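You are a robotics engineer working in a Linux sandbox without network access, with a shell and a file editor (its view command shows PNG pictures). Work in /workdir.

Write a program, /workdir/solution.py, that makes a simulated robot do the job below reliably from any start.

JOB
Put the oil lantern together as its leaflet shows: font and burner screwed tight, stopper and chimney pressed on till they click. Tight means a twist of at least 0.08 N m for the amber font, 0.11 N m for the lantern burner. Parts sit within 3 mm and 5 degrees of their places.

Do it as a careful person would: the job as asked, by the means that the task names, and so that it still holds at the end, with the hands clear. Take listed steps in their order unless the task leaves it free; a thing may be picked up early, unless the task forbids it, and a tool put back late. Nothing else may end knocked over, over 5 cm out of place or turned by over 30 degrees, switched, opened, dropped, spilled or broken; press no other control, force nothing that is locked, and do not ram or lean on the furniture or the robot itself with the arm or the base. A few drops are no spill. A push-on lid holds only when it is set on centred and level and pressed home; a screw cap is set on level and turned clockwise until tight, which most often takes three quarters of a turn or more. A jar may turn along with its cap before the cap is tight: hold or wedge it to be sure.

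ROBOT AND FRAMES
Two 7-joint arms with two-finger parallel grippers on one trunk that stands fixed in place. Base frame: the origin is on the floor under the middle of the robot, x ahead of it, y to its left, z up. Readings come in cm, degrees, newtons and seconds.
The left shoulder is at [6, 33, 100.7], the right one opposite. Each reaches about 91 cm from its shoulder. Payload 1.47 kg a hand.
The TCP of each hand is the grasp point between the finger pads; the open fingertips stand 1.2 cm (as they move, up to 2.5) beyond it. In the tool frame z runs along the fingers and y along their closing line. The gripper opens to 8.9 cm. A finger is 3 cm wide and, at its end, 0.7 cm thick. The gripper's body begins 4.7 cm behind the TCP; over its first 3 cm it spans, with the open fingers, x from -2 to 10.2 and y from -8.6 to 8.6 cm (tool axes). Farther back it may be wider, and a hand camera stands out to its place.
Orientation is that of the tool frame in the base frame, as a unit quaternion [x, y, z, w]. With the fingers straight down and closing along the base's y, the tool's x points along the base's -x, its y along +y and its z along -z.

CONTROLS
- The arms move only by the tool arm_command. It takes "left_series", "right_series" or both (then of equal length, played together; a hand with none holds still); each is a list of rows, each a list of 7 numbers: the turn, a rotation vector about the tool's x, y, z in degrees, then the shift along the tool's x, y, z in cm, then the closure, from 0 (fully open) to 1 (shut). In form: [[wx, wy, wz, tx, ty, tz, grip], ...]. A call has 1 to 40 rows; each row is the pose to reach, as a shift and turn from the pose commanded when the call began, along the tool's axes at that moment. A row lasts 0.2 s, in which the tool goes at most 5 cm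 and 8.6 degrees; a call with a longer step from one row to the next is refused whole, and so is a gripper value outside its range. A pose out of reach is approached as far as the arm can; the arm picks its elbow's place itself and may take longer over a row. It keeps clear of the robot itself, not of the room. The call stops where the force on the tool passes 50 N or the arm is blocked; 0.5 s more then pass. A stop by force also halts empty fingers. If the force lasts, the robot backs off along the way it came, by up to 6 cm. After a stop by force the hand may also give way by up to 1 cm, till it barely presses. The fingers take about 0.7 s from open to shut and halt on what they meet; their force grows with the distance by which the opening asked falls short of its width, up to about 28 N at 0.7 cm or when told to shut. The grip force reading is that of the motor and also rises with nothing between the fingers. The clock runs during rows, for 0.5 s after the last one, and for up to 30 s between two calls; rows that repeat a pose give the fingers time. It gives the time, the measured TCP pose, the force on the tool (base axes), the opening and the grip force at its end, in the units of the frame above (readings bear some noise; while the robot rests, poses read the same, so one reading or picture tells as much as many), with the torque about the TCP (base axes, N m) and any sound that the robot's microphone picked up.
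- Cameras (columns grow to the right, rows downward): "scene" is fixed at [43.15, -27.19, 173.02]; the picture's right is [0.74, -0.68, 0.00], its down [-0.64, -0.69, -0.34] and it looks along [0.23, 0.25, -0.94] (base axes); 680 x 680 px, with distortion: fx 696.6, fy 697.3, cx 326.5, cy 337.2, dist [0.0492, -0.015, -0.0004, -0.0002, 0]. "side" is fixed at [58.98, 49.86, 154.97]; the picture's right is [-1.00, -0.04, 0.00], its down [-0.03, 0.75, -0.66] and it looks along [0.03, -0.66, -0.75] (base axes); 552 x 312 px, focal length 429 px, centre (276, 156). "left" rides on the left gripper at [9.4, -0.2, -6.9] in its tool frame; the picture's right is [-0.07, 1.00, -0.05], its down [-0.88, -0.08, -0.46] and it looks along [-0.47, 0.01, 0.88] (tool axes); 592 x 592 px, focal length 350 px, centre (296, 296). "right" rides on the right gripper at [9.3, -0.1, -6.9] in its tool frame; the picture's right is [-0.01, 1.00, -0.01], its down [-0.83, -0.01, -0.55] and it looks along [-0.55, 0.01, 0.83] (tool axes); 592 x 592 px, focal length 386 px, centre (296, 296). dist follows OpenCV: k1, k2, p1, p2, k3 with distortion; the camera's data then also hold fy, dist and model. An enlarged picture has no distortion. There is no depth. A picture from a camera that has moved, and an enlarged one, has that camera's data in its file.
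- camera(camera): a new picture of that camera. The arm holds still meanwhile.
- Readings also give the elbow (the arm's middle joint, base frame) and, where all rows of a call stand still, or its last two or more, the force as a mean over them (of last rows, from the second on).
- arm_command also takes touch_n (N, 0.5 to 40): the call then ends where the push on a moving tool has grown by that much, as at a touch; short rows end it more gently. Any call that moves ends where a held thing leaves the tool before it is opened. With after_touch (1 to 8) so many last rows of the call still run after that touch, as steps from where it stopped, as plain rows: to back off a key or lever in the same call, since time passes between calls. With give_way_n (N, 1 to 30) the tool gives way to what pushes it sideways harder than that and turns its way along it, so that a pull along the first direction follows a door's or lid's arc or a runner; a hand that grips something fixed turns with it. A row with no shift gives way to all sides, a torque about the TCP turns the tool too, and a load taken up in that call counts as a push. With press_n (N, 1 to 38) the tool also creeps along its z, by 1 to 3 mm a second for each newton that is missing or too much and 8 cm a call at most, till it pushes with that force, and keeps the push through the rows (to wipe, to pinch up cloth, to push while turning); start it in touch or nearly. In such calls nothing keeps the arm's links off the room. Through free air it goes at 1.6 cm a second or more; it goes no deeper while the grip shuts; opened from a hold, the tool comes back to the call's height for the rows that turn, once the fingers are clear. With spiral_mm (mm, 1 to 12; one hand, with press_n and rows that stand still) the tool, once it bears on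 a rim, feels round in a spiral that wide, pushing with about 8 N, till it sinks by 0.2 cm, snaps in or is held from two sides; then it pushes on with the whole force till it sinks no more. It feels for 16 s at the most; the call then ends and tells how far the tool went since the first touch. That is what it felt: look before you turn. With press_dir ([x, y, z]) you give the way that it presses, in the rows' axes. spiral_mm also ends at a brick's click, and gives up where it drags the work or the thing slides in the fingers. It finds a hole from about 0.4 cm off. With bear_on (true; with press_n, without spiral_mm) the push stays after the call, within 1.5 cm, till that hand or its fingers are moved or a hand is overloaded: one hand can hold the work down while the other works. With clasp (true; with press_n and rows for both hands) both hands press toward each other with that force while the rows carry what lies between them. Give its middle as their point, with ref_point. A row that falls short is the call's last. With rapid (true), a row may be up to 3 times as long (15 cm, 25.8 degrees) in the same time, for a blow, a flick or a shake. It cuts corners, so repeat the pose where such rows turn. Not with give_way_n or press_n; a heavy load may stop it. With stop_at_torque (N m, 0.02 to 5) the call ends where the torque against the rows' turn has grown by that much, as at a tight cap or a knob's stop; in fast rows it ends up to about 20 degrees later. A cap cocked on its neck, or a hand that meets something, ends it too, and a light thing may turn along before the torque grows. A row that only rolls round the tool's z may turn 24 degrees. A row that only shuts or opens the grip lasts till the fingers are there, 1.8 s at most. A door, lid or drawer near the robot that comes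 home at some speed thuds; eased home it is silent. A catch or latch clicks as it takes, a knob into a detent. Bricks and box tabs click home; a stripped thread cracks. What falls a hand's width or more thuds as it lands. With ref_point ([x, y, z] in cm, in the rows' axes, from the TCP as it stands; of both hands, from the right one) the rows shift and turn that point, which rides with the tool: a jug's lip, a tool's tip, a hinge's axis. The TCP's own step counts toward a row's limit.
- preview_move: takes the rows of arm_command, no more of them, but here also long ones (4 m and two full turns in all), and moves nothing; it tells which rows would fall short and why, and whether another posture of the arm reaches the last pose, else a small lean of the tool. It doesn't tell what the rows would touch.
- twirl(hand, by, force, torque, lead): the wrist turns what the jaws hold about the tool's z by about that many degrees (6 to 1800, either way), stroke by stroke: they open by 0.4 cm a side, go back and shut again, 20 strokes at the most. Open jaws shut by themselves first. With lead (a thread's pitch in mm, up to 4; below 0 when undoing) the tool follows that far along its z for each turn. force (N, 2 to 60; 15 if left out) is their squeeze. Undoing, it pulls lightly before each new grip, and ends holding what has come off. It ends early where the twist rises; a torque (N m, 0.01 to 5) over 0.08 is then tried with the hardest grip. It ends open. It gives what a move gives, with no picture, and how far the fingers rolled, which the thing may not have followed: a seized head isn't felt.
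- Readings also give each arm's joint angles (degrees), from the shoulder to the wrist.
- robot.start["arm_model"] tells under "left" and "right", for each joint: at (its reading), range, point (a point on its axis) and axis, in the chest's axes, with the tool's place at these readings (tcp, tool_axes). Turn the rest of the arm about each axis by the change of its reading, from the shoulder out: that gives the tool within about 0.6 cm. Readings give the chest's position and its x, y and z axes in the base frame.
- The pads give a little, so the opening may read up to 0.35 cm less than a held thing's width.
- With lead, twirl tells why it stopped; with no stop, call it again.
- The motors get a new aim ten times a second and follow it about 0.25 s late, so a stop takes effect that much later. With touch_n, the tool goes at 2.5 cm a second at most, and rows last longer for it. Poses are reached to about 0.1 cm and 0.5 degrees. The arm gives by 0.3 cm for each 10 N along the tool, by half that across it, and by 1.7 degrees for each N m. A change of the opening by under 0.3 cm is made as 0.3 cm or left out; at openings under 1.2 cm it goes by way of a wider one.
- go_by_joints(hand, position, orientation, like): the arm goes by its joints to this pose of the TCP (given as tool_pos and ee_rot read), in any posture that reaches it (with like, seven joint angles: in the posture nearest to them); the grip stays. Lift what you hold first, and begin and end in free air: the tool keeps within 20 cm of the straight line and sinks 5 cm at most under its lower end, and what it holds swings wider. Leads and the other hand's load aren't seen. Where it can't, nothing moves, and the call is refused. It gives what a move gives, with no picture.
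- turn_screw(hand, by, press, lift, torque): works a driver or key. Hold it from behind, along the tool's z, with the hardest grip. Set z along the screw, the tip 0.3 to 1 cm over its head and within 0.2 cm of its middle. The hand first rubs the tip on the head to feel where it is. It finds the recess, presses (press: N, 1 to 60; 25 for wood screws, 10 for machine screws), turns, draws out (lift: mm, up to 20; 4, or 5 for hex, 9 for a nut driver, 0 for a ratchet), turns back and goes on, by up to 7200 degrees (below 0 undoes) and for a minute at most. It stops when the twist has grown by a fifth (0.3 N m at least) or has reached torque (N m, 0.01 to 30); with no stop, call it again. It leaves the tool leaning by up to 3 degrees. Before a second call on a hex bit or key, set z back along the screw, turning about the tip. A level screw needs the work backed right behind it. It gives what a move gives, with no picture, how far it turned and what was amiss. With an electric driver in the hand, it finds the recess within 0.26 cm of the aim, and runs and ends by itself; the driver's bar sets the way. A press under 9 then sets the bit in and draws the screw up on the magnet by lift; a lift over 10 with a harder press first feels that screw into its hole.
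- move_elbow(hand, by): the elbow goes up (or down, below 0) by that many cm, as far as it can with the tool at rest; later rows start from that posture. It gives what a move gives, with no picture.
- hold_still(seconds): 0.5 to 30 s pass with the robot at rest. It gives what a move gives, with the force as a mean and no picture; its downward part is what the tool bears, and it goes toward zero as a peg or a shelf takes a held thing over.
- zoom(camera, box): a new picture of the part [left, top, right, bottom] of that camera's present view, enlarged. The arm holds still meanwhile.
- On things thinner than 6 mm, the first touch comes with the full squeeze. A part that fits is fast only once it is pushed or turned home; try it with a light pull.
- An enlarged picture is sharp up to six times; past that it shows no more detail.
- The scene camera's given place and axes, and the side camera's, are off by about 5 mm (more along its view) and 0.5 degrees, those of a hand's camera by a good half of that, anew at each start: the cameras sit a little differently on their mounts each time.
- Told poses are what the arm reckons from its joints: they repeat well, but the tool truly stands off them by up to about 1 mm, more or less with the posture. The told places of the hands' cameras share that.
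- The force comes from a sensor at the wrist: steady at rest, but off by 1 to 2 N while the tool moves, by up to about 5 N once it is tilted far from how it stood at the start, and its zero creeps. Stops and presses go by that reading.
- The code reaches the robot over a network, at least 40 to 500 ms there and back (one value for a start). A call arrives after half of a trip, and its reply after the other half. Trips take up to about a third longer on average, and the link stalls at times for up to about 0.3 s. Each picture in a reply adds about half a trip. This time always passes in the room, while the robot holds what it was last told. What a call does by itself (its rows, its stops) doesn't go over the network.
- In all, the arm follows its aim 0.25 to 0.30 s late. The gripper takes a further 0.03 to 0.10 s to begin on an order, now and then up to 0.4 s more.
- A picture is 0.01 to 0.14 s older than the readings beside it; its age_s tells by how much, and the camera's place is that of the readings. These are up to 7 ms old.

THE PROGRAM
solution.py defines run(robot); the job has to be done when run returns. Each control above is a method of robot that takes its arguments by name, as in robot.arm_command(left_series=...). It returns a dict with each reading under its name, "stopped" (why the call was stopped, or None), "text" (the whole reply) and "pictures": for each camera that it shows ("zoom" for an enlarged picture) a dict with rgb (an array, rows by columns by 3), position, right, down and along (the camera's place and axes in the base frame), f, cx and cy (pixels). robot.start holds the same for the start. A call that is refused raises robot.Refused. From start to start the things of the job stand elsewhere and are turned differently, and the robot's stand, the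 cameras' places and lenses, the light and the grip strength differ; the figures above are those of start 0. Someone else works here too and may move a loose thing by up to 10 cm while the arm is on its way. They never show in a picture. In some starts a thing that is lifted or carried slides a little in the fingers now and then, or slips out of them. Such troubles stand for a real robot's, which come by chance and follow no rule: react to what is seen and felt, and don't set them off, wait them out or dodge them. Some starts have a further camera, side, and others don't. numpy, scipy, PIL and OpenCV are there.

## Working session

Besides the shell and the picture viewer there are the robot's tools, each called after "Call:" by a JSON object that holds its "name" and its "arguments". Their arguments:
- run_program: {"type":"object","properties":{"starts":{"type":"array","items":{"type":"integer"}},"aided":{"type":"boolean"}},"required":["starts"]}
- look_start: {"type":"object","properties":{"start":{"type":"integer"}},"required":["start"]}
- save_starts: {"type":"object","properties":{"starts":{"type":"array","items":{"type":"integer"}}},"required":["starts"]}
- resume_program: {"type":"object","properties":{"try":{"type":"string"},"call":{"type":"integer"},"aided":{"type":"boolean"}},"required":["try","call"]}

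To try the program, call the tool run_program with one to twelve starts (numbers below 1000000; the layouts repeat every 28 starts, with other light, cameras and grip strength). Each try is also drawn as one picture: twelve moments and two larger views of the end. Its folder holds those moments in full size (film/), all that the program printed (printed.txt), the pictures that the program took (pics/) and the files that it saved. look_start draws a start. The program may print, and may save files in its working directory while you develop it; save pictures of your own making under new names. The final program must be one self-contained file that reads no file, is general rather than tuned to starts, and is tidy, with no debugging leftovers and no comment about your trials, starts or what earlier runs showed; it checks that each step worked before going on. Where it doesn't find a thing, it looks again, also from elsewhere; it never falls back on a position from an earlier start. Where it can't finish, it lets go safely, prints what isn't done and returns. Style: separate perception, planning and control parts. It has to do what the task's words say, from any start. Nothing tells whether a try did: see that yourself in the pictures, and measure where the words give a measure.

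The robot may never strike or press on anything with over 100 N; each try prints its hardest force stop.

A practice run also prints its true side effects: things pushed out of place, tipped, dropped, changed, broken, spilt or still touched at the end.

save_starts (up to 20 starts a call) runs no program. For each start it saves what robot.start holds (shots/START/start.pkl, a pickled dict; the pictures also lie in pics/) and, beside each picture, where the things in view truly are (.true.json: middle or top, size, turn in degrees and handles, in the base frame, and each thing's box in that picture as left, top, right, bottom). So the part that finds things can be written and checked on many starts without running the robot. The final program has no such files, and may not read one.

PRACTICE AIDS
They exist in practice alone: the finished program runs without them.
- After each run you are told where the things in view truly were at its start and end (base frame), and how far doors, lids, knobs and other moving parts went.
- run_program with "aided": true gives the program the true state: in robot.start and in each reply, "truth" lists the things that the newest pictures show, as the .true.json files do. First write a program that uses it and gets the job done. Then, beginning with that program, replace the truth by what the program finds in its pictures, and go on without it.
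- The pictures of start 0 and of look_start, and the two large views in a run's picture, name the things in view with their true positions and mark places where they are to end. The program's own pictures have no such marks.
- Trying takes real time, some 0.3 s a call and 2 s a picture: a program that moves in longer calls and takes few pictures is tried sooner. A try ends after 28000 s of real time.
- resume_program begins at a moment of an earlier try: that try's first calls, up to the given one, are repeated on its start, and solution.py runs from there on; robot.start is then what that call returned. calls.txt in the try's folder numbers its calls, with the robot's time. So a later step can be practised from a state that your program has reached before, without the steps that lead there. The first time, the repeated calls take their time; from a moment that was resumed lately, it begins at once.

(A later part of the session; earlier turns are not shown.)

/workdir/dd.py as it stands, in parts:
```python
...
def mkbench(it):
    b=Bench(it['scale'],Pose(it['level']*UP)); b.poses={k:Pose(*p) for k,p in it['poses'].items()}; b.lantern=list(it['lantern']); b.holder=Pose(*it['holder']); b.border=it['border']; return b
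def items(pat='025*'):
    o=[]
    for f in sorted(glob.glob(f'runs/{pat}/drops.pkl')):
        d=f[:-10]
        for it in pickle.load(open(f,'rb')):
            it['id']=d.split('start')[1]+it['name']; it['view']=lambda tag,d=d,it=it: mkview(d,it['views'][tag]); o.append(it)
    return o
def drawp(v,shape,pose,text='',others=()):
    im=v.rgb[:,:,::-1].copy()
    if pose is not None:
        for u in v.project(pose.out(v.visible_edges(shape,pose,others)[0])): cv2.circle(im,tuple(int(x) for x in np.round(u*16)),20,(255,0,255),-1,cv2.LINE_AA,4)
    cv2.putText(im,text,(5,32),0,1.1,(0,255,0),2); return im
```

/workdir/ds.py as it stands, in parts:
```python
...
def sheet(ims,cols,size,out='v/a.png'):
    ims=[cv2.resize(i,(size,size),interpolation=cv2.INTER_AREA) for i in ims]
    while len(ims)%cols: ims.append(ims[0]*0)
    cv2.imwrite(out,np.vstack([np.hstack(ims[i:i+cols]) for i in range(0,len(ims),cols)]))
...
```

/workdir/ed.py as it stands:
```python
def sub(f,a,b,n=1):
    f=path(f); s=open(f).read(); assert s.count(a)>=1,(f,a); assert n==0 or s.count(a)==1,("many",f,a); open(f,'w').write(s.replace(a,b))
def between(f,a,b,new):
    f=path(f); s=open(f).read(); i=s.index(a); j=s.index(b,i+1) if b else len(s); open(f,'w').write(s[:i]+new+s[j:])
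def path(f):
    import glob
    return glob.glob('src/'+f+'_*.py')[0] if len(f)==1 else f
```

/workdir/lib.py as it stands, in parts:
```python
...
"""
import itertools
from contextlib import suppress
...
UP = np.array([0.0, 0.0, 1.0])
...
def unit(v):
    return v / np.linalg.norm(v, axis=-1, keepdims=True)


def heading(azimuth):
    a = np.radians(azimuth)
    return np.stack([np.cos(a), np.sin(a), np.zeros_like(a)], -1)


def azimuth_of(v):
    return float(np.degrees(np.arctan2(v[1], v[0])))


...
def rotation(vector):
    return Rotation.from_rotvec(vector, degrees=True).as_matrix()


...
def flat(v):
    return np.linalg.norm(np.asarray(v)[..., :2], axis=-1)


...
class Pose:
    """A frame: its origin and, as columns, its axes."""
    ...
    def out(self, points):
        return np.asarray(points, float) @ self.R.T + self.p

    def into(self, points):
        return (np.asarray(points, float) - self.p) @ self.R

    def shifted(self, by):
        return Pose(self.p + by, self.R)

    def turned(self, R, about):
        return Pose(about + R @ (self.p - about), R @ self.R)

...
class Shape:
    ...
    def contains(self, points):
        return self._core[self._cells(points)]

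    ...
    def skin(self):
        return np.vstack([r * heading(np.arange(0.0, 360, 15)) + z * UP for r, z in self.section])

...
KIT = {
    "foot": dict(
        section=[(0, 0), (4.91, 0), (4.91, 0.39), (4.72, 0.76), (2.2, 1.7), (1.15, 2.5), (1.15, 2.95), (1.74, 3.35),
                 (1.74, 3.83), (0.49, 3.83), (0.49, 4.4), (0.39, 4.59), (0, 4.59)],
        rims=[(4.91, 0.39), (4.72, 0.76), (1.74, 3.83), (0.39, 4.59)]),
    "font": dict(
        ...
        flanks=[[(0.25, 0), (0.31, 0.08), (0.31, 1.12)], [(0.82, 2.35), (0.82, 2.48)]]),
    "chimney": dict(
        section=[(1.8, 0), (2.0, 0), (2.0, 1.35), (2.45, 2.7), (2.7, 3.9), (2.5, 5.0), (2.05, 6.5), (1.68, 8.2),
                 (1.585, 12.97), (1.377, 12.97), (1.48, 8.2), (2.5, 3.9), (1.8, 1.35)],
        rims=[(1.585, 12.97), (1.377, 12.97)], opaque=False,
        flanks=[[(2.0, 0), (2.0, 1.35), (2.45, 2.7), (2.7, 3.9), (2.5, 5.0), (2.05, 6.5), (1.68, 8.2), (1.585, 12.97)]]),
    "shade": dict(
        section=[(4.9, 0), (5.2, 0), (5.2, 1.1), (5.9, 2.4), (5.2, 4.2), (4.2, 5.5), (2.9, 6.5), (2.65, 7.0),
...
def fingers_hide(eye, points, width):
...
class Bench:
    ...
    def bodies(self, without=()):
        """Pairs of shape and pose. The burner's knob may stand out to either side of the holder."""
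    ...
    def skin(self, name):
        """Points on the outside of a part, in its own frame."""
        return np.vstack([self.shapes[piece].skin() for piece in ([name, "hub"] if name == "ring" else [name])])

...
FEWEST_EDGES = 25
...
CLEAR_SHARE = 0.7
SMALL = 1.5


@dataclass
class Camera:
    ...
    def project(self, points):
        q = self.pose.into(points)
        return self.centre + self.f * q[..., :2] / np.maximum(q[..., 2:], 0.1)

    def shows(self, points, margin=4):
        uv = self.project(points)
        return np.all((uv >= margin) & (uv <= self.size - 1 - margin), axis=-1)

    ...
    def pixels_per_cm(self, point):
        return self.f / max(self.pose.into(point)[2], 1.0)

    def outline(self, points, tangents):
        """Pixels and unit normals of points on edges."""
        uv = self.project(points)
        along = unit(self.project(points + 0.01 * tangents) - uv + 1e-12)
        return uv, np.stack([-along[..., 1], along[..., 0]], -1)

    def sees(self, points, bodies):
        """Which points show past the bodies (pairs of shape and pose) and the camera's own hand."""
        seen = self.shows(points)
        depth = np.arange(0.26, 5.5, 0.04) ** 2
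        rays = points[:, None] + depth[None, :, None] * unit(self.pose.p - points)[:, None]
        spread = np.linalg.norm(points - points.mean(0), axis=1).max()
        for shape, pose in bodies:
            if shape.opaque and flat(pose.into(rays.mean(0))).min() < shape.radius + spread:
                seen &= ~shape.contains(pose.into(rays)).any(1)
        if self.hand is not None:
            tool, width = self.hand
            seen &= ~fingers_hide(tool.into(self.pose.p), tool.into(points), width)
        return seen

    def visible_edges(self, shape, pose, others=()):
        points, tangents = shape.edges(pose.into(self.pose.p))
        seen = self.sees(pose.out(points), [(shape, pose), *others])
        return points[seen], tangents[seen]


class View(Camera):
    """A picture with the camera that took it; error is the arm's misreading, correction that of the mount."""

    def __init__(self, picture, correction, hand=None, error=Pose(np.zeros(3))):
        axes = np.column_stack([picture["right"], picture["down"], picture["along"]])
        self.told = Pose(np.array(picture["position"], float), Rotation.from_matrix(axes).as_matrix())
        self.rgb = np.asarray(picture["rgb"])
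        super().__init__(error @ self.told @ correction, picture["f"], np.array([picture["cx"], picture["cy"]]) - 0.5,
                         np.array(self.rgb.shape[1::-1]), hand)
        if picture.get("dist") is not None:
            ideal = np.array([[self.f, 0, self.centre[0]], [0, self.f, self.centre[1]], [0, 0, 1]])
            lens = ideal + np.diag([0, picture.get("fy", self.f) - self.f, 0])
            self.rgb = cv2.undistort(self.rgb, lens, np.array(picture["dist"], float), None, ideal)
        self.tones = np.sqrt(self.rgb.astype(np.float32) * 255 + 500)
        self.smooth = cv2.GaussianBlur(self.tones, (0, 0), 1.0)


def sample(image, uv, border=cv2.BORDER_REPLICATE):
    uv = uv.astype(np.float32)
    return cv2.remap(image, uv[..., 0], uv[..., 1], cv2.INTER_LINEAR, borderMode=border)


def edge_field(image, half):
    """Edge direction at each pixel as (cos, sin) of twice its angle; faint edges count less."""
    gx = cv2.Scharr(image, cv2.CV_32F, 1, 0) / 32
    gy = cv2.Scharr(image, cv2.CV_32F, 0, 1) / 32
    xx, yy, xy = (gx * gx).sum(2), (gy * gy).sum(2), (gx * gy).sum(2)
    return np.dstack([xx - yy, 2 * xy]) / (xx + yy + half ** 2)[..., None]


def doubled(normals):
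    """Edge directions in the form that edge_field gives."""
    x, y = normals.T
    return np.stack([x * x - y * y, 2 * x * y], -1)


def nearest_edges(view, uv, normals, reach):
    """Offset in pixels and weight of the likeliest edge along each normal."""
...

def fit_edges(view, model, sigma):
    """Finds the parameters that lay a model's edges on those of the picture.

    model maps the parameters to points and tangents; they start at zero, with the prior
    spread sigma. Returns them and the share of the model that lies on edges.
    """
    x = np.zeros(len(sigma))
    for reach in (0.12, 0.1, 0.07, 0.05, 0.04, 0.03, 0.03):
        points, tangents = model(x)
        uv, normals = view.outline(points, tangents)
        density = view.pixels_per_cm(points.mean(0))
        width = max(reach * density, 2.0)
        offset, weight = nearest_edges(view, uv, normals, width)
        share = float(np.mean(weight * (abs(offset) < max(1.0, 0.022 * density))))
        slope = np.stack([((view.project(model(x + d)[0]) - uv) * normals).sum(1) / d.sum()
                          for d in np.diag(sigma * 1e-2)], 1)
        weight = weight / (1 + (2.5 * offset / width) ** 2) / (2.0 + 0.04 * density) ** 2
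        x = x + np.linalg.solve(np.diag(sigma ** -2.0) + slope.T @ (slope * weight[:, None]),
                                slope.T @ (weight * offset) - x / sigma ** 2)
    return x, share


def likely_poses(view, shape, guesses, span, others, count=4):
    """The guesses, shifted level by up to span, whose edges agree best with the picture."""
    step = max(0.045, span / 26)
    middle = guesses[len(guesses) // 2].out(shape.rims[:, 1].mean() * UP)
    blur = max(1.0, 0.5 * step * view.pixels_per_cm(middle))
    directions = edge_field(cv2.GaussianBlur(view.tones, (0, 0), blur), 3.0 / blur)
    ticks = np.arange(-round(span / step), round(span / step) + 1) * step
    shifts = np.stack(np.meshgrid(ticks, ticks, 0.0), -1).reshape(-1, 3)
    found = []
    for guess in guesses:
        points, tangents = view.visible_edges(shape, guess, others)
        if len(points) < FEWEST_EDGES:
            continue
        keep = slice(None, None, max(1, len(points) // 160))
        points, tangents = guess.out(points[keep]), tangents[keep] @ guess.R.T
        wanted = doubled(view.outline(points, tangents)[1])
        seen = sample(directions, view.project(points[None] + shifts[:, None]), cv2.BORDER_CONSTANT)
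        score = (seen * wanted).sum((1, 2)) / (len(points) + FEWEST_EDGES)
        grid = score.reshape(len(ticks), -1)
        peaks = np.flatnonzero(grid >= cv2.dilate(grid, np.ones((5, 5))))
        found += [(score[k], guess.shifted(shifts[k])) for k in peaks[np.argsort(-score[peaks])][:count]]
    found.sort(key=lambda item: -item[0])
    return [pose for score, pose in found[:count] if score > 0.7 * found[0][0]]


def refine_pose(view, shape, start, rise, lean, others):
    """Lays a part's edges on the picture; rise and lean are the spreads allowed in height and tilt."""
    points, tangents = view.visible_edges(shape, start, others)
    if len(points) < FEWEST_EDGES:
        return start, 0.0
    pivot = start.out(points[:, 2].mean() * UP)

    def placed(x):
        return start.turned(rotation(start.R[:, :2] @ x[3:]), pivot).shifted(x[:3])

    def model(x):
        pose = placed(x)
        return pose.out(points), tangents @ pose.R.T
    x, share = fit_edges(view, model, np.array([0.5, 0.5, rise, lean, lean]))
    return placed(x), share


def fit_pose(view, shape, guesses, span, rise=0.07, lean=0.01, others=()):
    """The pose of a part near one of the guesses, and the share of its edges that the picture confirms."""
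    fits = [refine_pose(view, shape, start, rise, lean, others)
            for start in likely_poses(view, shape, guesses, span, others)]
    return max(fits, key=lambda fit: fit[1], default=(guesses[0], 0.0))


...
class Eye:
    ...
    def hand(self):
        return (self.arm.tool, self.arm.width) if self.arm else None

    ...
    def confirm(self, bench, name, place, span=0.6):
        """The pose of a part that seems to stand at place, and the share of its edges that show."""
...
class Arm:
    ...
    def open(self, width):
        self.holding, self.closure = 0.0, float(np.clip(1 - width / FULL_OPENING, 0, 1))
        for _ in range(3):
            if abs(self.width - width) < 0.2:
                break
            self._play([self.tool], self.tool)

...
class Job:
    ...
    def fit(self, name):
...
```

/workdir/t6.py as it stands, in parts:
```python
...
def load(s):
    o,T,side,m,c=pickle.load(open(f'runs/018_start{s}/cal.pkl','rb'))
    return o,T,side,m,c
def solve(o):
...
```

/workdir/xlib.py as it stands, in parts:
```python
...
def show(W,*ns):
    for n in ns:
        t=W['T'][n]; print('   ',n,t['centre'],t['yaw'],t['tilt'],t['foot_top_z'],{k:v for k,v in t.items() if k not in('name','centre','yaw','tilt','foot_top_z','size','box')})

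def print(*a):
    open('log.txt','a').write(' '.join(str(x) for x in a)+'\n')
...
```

View /workdir/v/a.png

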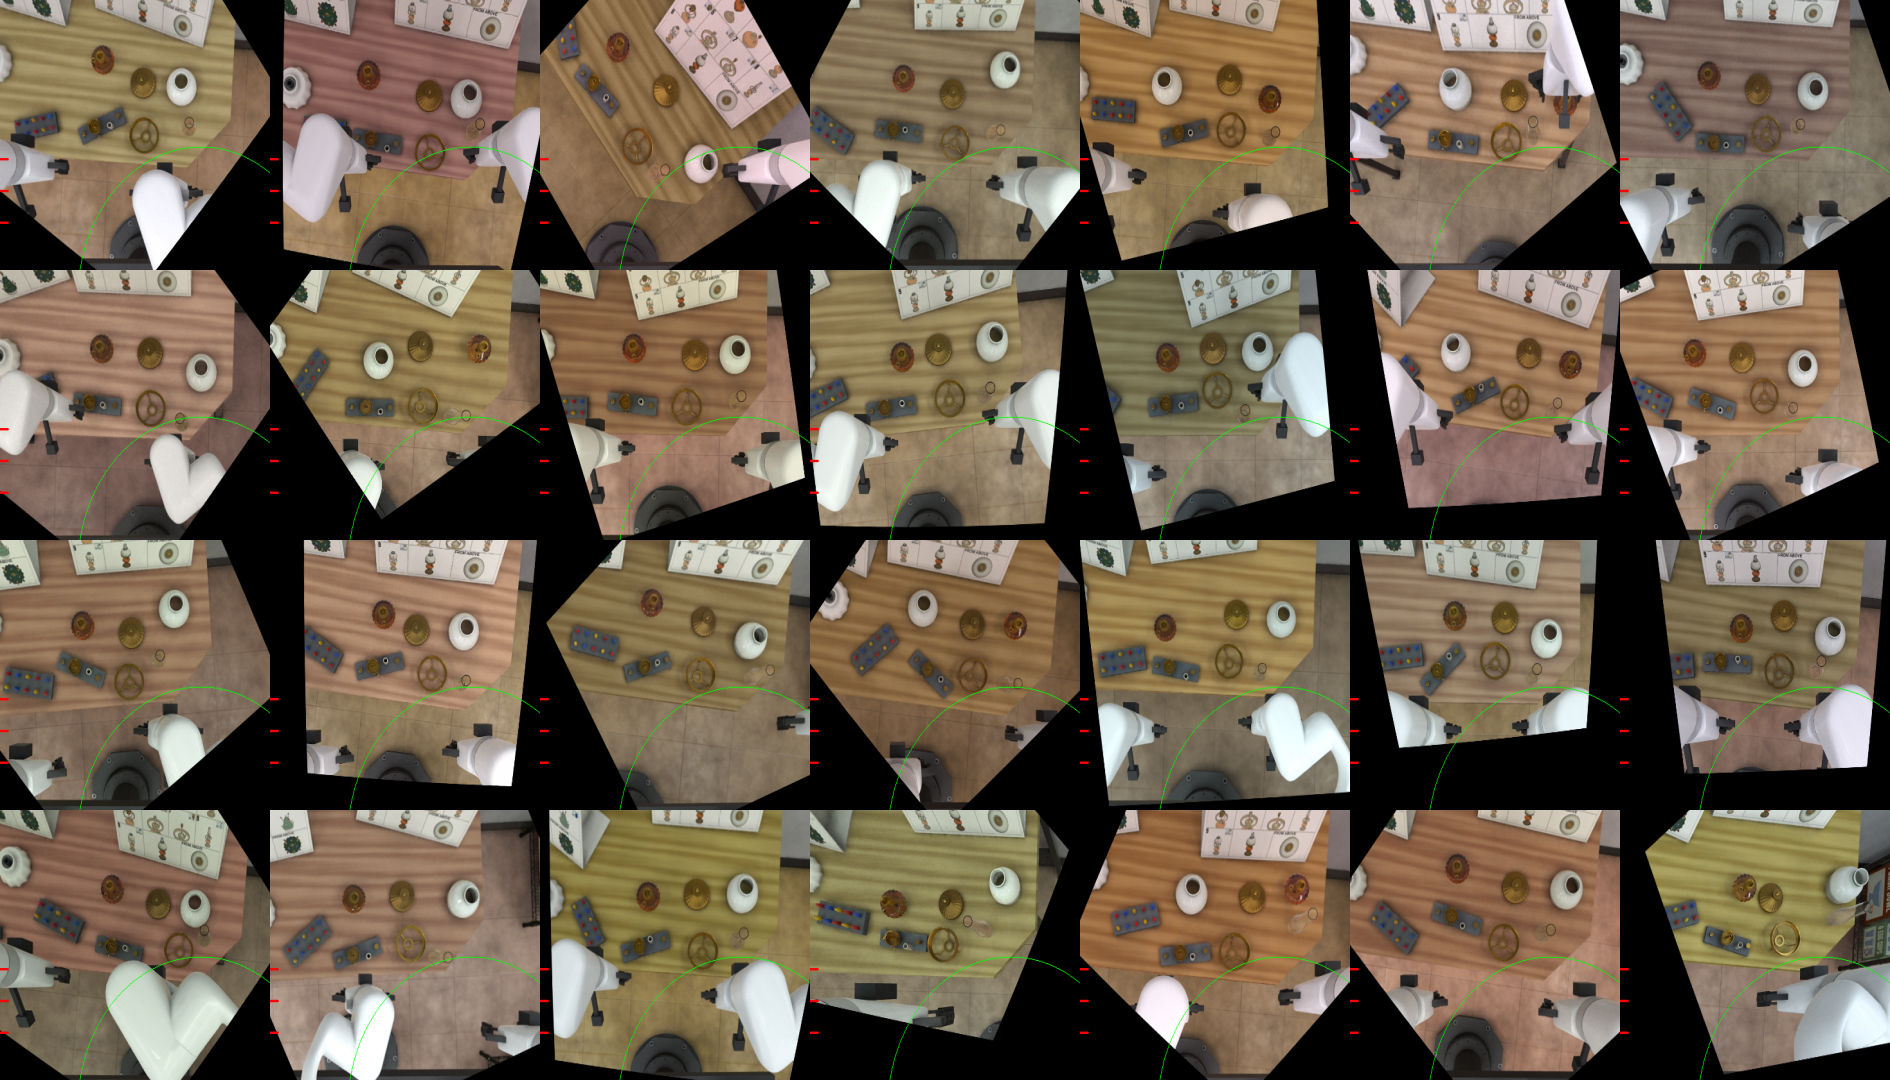

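```bash
cd /workdir && cp -r src src_026 && cp lib.py lib_026.py && python3 - <<'E'
from ed import *
between('c','def fit_edges(','def likely_poses(','')
between('c','def refine_pose(','def fit_pose(','''def refine_pose(views, shape, start, rise, lean, others, reaches=FINE):
    """Lays a part's edges on the pictures; returns its pose and the share of its edges that they confirm.

    rise and lean are the spreads allowed in height and tilt, reaches tell how far off edges are sought.
    """
    edges = [(view, *view.visible_edges(shape, start, others)) for view in views]
    if min(len(points) for _, points, _ in edges) < FEWEST_EDGES:
        return start, 0.0
    pivot = start.out(edges[0][1][:, 2].mean() * UP)
    x, sigma = np.zeros(5), np.array([0.5, 0.5, rise, lean, lean])

    def placed(x):
        return start.turned(rotation(start.R[:, :2] @ x[3:]), pivot).shifted(x[:3])
    for reach in reaches:
        pose, matrix, vector, shares = placed(x), np.diag(sigma ** -2.0), -x / sigma ** 2, []
        for view, points, tangents in edges:
            uv, normals = view.outline(pose.out(points), tangents @ pose.R.T)
            density = view.pixels_per_cm(pivot)
            width = max(reach * density, 2.0)
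            offset, weight = nearest_edges(view, uv, normals, width)
            shares.append(float(np.mean(weight * (abs(offset) < max(1.0, 0.022 * density)))))
            slope = np.stack([((view.project(placed(x + d).out(points)) - uv) * normals).sum(1) / d.sum()
                              for d in np.diag(sigma * 1e-2)], 1)
            weight = weight / (1 + (2.5 * offset / width) ** 2) / (2.0 + 0.04 * density) ** 2
            matrix += slope.T @ (slope * weight[:, None])
            vector += slope.T @ (weight * offset)
        x = x + np.linalg.solve(matrix, vector)
    return placed(x), min(shares)


''')
sub('c','fits = [refine_pose(view, shape,','fits = [refine_pose([view], shape,')
sub('c','SMALL = 1.5\n','SMALL = 1.5\nFINE = (0.12, 0.1, 0.07, 0.05, 0.04, 0.03, 0.03)\n')
sub('e','refine_pose(view, shape,','refine_pose([view], shape,',0)
open('src/d_search.py','a').write('''

def ways_up(spacing):
    """Rotations that point a part's axis every way."""
    return [rotation(azimuth * UP) @ rotation([0, lean, 0]) for lean in range(0, 181, spacing)
            for azimuth in np.linspace(0, 360, int(1 + 360 / spacing * np.sin(np.radians(lean))), endpoint=False)]


class Sieve:
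    """A picture in which a part is sought that may lie any way up, about as far off as middle."""
    SIZE = 32

    def __init__(self, view, shape, middle, blanked=()):
        self.view, self.shape, self.middle = view, shape, middle
        self.shrink = self.SIZE / shape.extent / view.pixels_per_cm(middle)
        directions = edge_field(view.smooth, 1.0)
        for other, pose in blanked:
            cv2.fillConvexPoly(directions, cv2.convexHull(view.project(pose.out(1.03 * other.skin())).astype(int)), 0)
        directions = cv2.resize(directions, None, fx=self.shrink, fy=self.shrink, interpolation=cv2.INTER_AREA)
        self.directions = cv2.GaussianBlur(directions, (0, 0), BLUR) - cv2.GaussianBlur(directions, (0, 0), self.SIZE)

    def scores(self, R):
        """For each cell, how well the part agrees with the picture if its middle lies there and it is turned by R."""
        view, half, pose = self.view, 3 * self.SIZE // 2, Pose(self.middle - R @ self.shape.middle, R)
        points, tangents = self.shape.edges(pose.into(view.pose.p))
        seen = view.unhidden(pose.out(points), [(self.shape, pose)])
        uv, normals = view.outline(pose.out(points[seen]), tangents[seen] @ R.T)
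        columns, rows = (np.round((uv - view.project(self.middle)) * self.shrink).astype(int).clip(-half, half) + half).T
        template = np.zeros((2 * half + 1, 2 * half + 1, 2), np.float32)
        template[rows, columns] = doubled(normals)
        template /= flat(template).sum() + self.SIZE
        return sum(cv2.filter2D(self.directions[..., k], -1, template[..., k], borderType=cv2.BORDER_CONSTANT)
                   for k in (0, 1))

    def ray(self, column, row):
        return self.view.ray((np.array([column, row]) + 0.5) / self.shrink - 0.5)

    def best(self, R):
        _, score, _, cell = cv2.minMaxLoc(self.scores(R))
        return score, self.ray(*cell)

    def places(self):
        """Where the part's middle may be, the likeliest first."""
        score = functools.reduce(np.maximum, map(self.scores, ways_up(15)))
        peaks = np.argwhere((score >= cv2.dilate(score, np.ones((2 * self.SIZE + 1,) * 2))) & (score > 0.05))
        rays = [self.ray(column, row) for row, column in peaks[np.argsort(-score[tuple(peaks.T)])]]
        return [self.view.pose.p + ray * (self.middle - self.view.pose.p)[2] / ray[2] for ray in rays]

BLUR = 0.8
def any_pose(views, shape, near, others):
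    """The pose of a part that lies any way up with its middle near a point, and the share of its edges that show."""
    sieves, guesses = [Sieve(view, shape, near) for view in views], []
    for R in ways_up(15):
        scores, rays = zip(*(sieve.best(R) for sieve in sieves))
        across = np.vstack([np.eye(3) - np.outer(ray, ray) for ray in rays] + [0.01 * np.eye(3)])
        offsets = np.concatenate([np.cross(np.cross(ray, view.pose.p - near), ray) for view, ray in zip(views, rays)] + [np.zeros(3)])
        shift, miss = np.linalg.lstsq(across, offsets, rcond=None)[:2]
        guesses.append((np.mean(scores) / (1 + 25 * miss[0] / shape.extent ** 2), Pose(near + shift - R @ shape.middle, R)))
    fits = []
    for _, guess in sorted(guesses, key=lambda guess: -guess[0])[:10]:
        rough, _ = refine_pose(views, shape, guess, 0.7, 12.0, others, shape.extent * np.array([0.1, 0.08, 0.06, 0.04]))
        fits.append(refine_pose(views, shape, rough, 0.7, 8.0, others))
    return max(fits, key=lambda fit: fit[1])
''')
sub('a','import itertools','import functools\nimport itertools')
between('c','    def sees(self','    def visible_edges(','''    def unhidden(self, points, bodies):
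        """Which points show past the bodies, which are pairs of shape and pose."""
        seen = np.ones(len(points), bool)
        depth = np.arange(0.26, 5.5, 0.04) ** 2
        rays = points[:, None] + depth[None, :, None] * unit(self.pose.p - points)[:, None]
        spread = np.linalg.norm(points - points.mean(0), axis=1).max()
        for shape, pose in bodies:
            if shape.opaque and flat(pose.into(rays.mean(0))).min() < shape.radius + spread:
                seen &= ~shape.contains(pose.into(rays)).any(1)
        return seen

''')
between('c','    def visible_edges(','class View','''    def visible_edges(self, shape, pose, others=()):
        """The edges of a part that show past itself, other bodies and the camera's own hand."""
        points, tangents = shape.edges(pose.into(self.pose.p))
        seen = self.shows(pose.out(points)) & self.unhidden(pose.out(points), [(shape, pose), *others])
        if self.hand is not None:
            tool, width = self.hand
            seen &= ~fingers_hide(tool.into(self.pose.p), tool.into(pose.out(points)), width)
        return points[seen], tangents[seen]


''')
E
./build; cat > any3.py <<'E'
from dd import *
import sys,time,lib
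tags=sys.argv[1].split(','); names=sys.argv[2].split(',') if len(sys.argv)>2 else KIT
ims=[]; rng=np.random.default_rng(0); out={}
for it in sorted(items(),key=lambda it:it['name']):
    if it['name'] not in names or (it['name'] in('ring','shade') and it['truth']['tilt']<5): continue
    b=mkbench(it); sh=b.shapes[it['name']].fallen; V=[it['view'](t) for t in tags]; c=np.array(it['truth']['centre']); t=time.time()
    p,s=any_pose(V,sh,c+rng.uniform(-1,1,3),b.bodies()); out[it['id']]=(p.p,p.R,s)
    print('%-11s %3d %3d %.2f %.1f'%(it['id'],it['truth']['tilt'],p.lean,s,np.linalg.norm(p.out(sh.middle)-c)),end=' |\n' if len(ims)%4==3 else ' | ')
    ims.append(drawp(V[0],sh,p,it['id']+' %.2f'%s,b.bodies()))
print(time.time()-t); sheet(ims,int(np.ceil(len(ims)**.5*1.3)),1900//int(np.ceil(len(ims)**.5*1.3))); pickle.dump(out,open('v/any_%s.pkl'%tags[0],'wb'))
E
time python3 any3.py l,r
```

```text
10burner     65  65 0.77 0.5 | 12burner      0   0 0.88 0.4 | 14burner      0   0 0.87 0.3 | 3burner      65  63 0.41 0.4 |
5burner      65  64 0.78 0.3 | 6burner      66  62 0.35 0.4 | 7burner      65  64 0.78 0.4 | 9burner      65  64 0.69 0.4 |
12chimney    97  98 0.21 0.2 | 14chimney    99  97 0.26 0.2 | 16chimney     0   0 0.61 0.1 | 17chimney     0   0 0.65 0.1 |
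25chimney    97  90 0.26 0.7 | 3chimney      0   0 0.65 0.1 | 5chimney     97  92 0.16 0.4 | 6chimney      0   0 0.62 0.1 |
7chimney      0   0 0.55 0.1 | 1font        52  51 0.67 0.2 | 3font       138 138 0.38 0.1 | 5ring        15  14 0.78 0.1 |
7ring       180 179 0.63 0.1 | 9ring       180 179 0.52 0.1 | 10shade     124 116 0.38 2.5 | 25shade     124 115 0.52 0.3 |
1spreader     0   0 0.81 0.1 | 10spreader    0   1 0.54 0.1 | 12spreader   81  25 0.35 3.2 | 14spreader    0   0 0.78 0.0 |
16spreader    0   0 0.79 0.1 | 17spreader    0   0 0.85 0.1 | 25spreader   81  80 0.62 0.0 | 3spreader     0   0 0.78 0.1 |
5spreader     0   0 0.74 0.1 | 6spreader     0   0 0.71 0.0 | 7spreader     0   0 0.79 0.1 | 9spreader    81  80 0.62 0.0 |
10stopper    90  90 0.59 0.1 | 12stopper    90  29 0.39 1.6 | 14stopper    90  90 0.58 0.1 | 16stopper     0   0 0.54 0.1 |
17stopper    90  90 0.61 0.0 | 25stopper   180 177 0.58 0.1 | 3stopper     90  90 0.61 0.1 | 5stopper    180 175 0.57 0.0 |
6stopper     90  90 0.61 0.1 | 7stopper      0   0 0.83 0.1 | 9stopper     90  89 0.55 0.1 | 1wick         0   0 0.92 0.1 |
12wick        0   0 0.91 0.1 | 14wick       67 113 0.75 0.1 | 16wick       90  90 0.83 0.1 | 17wick       90  89 0.83 0.1 |
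25wick       90  90 0.88 0.1 | 3wick         0   0 0.68 0.1 | 5wick        90  90 0.67 0.1 | 6wick         0   0 0.88 0.1 |
7wick        90  89 0.74 0.0 | 9wick        90  90 0.71 0.1 | 1.8014543056488037
real	2m22.747s
user	2m21.723s
sys	0m1.168s
```

```bash
cd /workdir && cat > any4.py <<'E'
from dd import *
import sys
out=pickle.load(open('v/any_l.pkl','rb')); ims=[]; IT={it['id']:it for it in items()}
for a in sys.argv[3:]:
    i,t=a.split(':'); it=IT[i]; b=mkbench(it); sh=b.shapes[it['name']].fallen; v=it['view'](t); p=Pose(*out[i][:2])
    c=np.array(it['truth']['centre']); uv=v.project(c); r=sh.extent*1.25*v.pixels_per_cm(c); k=300/r
    im=cv2.warpAffine(v.rgb[:,:,::-1].copy(),np.array([[k,0,300-k*uv[0]],[0,k,300-k*uv[1]]]),(600,600),flags=cv2.INTER_CUBIC)
    for u in v.project(p.out(v.visible_edges(sh,p,b.bodies())[0])): cv2.circle(im,tuple(int(x) for x in np.round(((u-uv)*k+300)*16)),20,(255,0,255),-1,cv2.LINE_AA,4)
    cv2.putText(im,a+' %.2f'%out[i][2],(5,32),0,1.,(0,255,0),2); ims.append(im)
sheet(ims,int(sys.argv[1]),int(sys.argv[2]))
E
python3 any4.py 4 460 12chimney:l 5chimney:r 3burner:l 6burner:l 17stopper:l 25stopper:r 25spreader:l 9spreader:r 12stopper:l 12spreader:l 1font:l 5burner:l
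```

```text
(no output)
```

View /workdir/v/a.png

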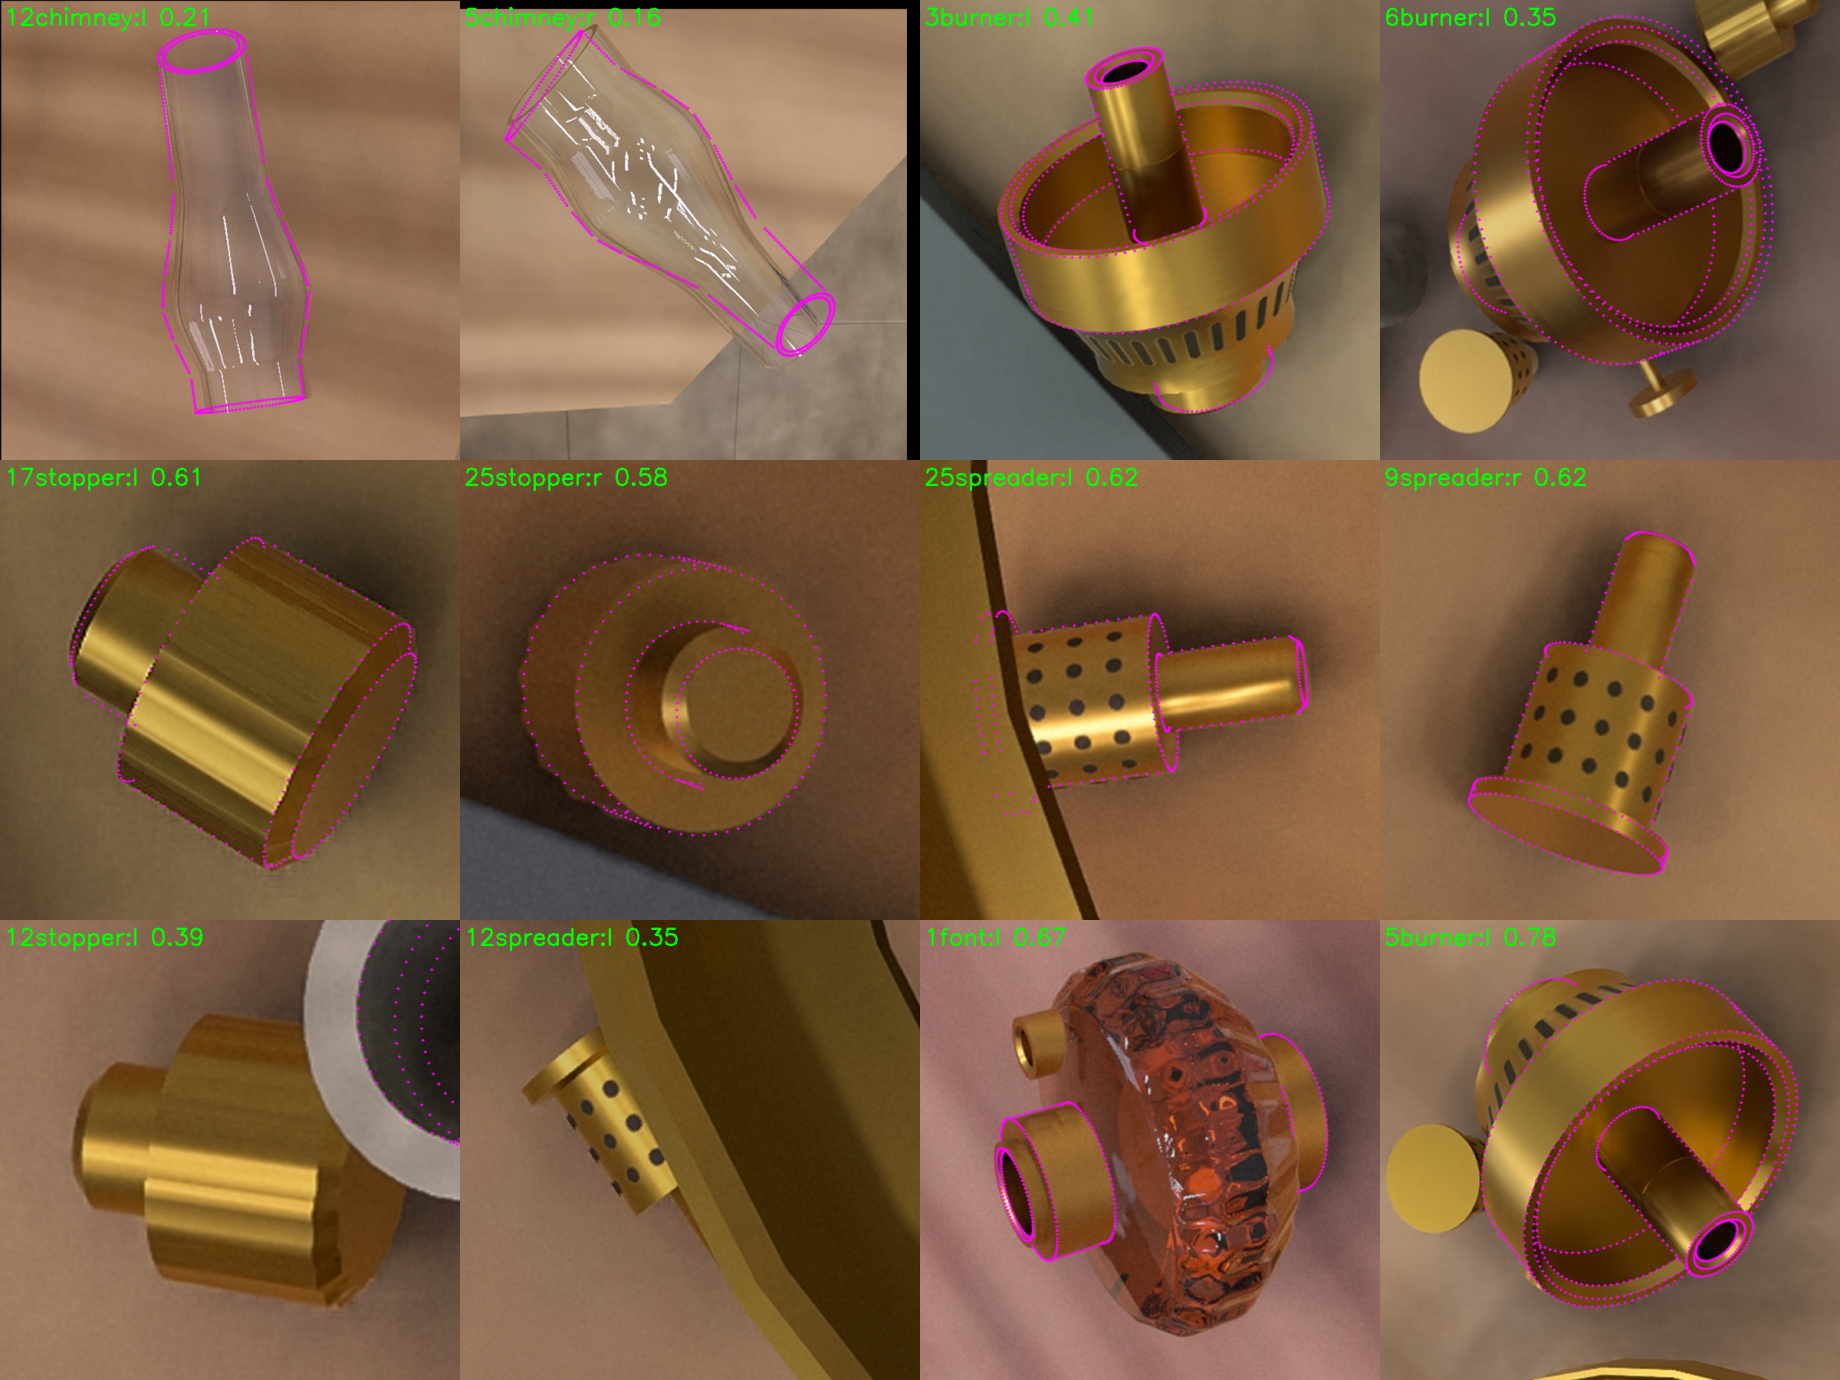

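```bash
cd /workdir && cat > prof.py <<'E'
from dd import *
import sys
out=pickle.load(open('v/any_l.pkl','rb')); ims=[]; IT={it['id']:it for it in items()}
for a in sys.argv[1:]:
    i,t=a.split(':'); it=IT[i]; b=mkbench(it); sh=b.shapes[it['name']].fallen; v=it['view'](t); p=Pose(*out[i][:2]); s=b.scale
    e=p.into(v.pose.p); H=sh.height/s*1.08; k=900/H; R=sh.radius/s*1.15
    r,z=np.meshgrid(np.arange(-R,R,1/k),H-.04*H-np.arange(900)/k)
    ang=azimuth_of(e)+np.sign(r)*np.degrees(np.arccos(abs(r)*s/flat(e)))
    P=(abs(r)[...,None]*heading(ang)+z[...,None]*UP)*s
    im=sample(v.rgb,v.project(p.out(P)))[:,:,::-1].astype(np.float32)
    if it['name']=='chimney': im=(im-cv2.GaussianBlur(im.clip(0,200),(0,0),25))*5+128
    im=im.clip(0,255).astype(np.uint8).copy()
    for rr,zz in sh.section/s:
        for sg in(-1,1): cv2.circle(im,(int((sg*rr+R)*k),int((.96*H-zz)*k)),2,(255,0,255),-1)
    for zz in range(int(H)+1): cv2.putText(im,'_%d'%zz,(0,int((.96*H-zz)*k)),0,.4,(0,255,0))
    ims.append(im); print(a,'px/cm %.1f'%k,'axis col',sum(x.shape[1] for x in ims[:-1])+R*k)
cv2.imwrite('v/a.png',np.hstack(ims))
E
python3 prof.py 12chimney:l 12chimney:r 14chimney:l 14chimney:r
```

```text
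12chimney:l px/cm 64.3 axis col 199.49884348496528
12chimney:r px/cm 64.3 axis col 598.4988434849653
14chimney:l px/cm 64.3 axis col 997.4988434849653
14chimney:r px/cm 64.3 axis col 1396.4988434849652
```

View /workdir/v/a.png

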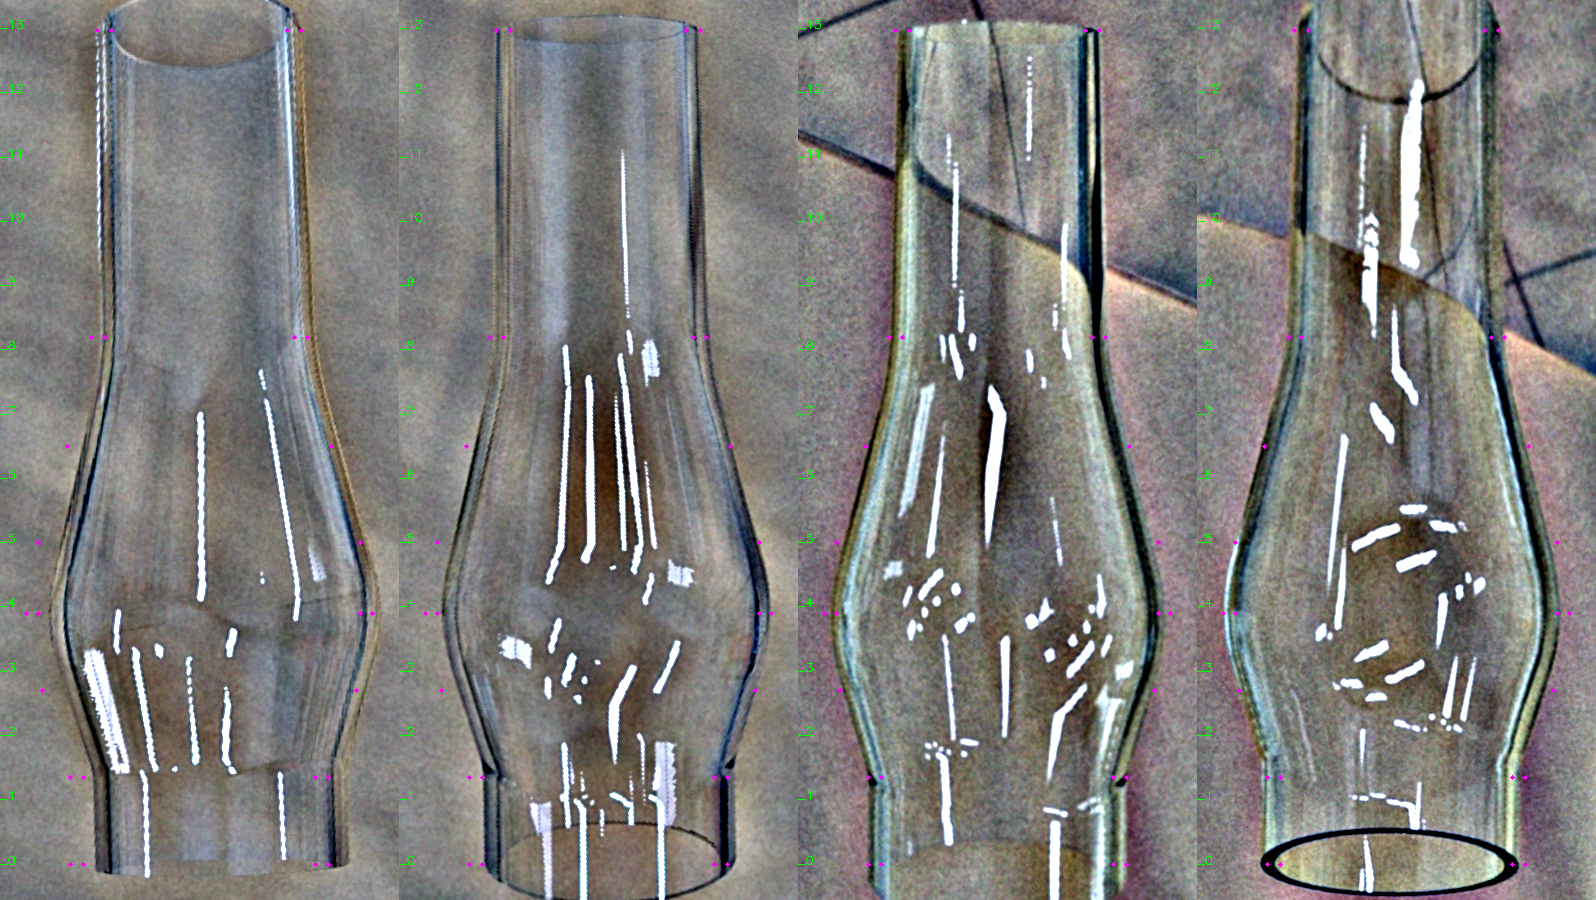

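```bash
cd /workdir && python3 - <<'E'
from ed import *
between('b','    "chimney": dict(','    "shade": dict(','''    "chimney": dict(
        section=[*GLASS, *INNER_GLASS[::-1]], rims=[GLASS[-1], INNER_GLASS[-1]], flanks=[GLASS, INNER_GLASS],
        opaque=False),
''')
sub('b','KIT = {','''GLASS = [(1.96, 0), (1.96, 1.45), (2.47, 3.3), (2.55, 4.0), (2.43, 4.75), (1.76, 7.45), (1.62, 8.7), (1.585, 12.97)]
INNER_GLASS = [(radius - 0.208, height) for radius, height in GLASS]
KIT = {''')
E
./build; python3 prof.py 17stopper:l 25spreader:l 3burner:l; python3 -c "
import cv2; im=cv2.imread('v/a.png'); print(im.shape); cv2.imwrite('v/a.png',cv2.resize(im,None,fx=2/3,fy=2/3,interpolation=cv2.INTER_AREA))"
```

```text
17stopper:l px/cm 535.9 axis col 425.24115755626997
25spreader:l px/cm 336.0 axis col 1167.8682795698924
3burner:l px/cm 157.5 axis col 1911.6304347826085
(900, 2339, 3)
```

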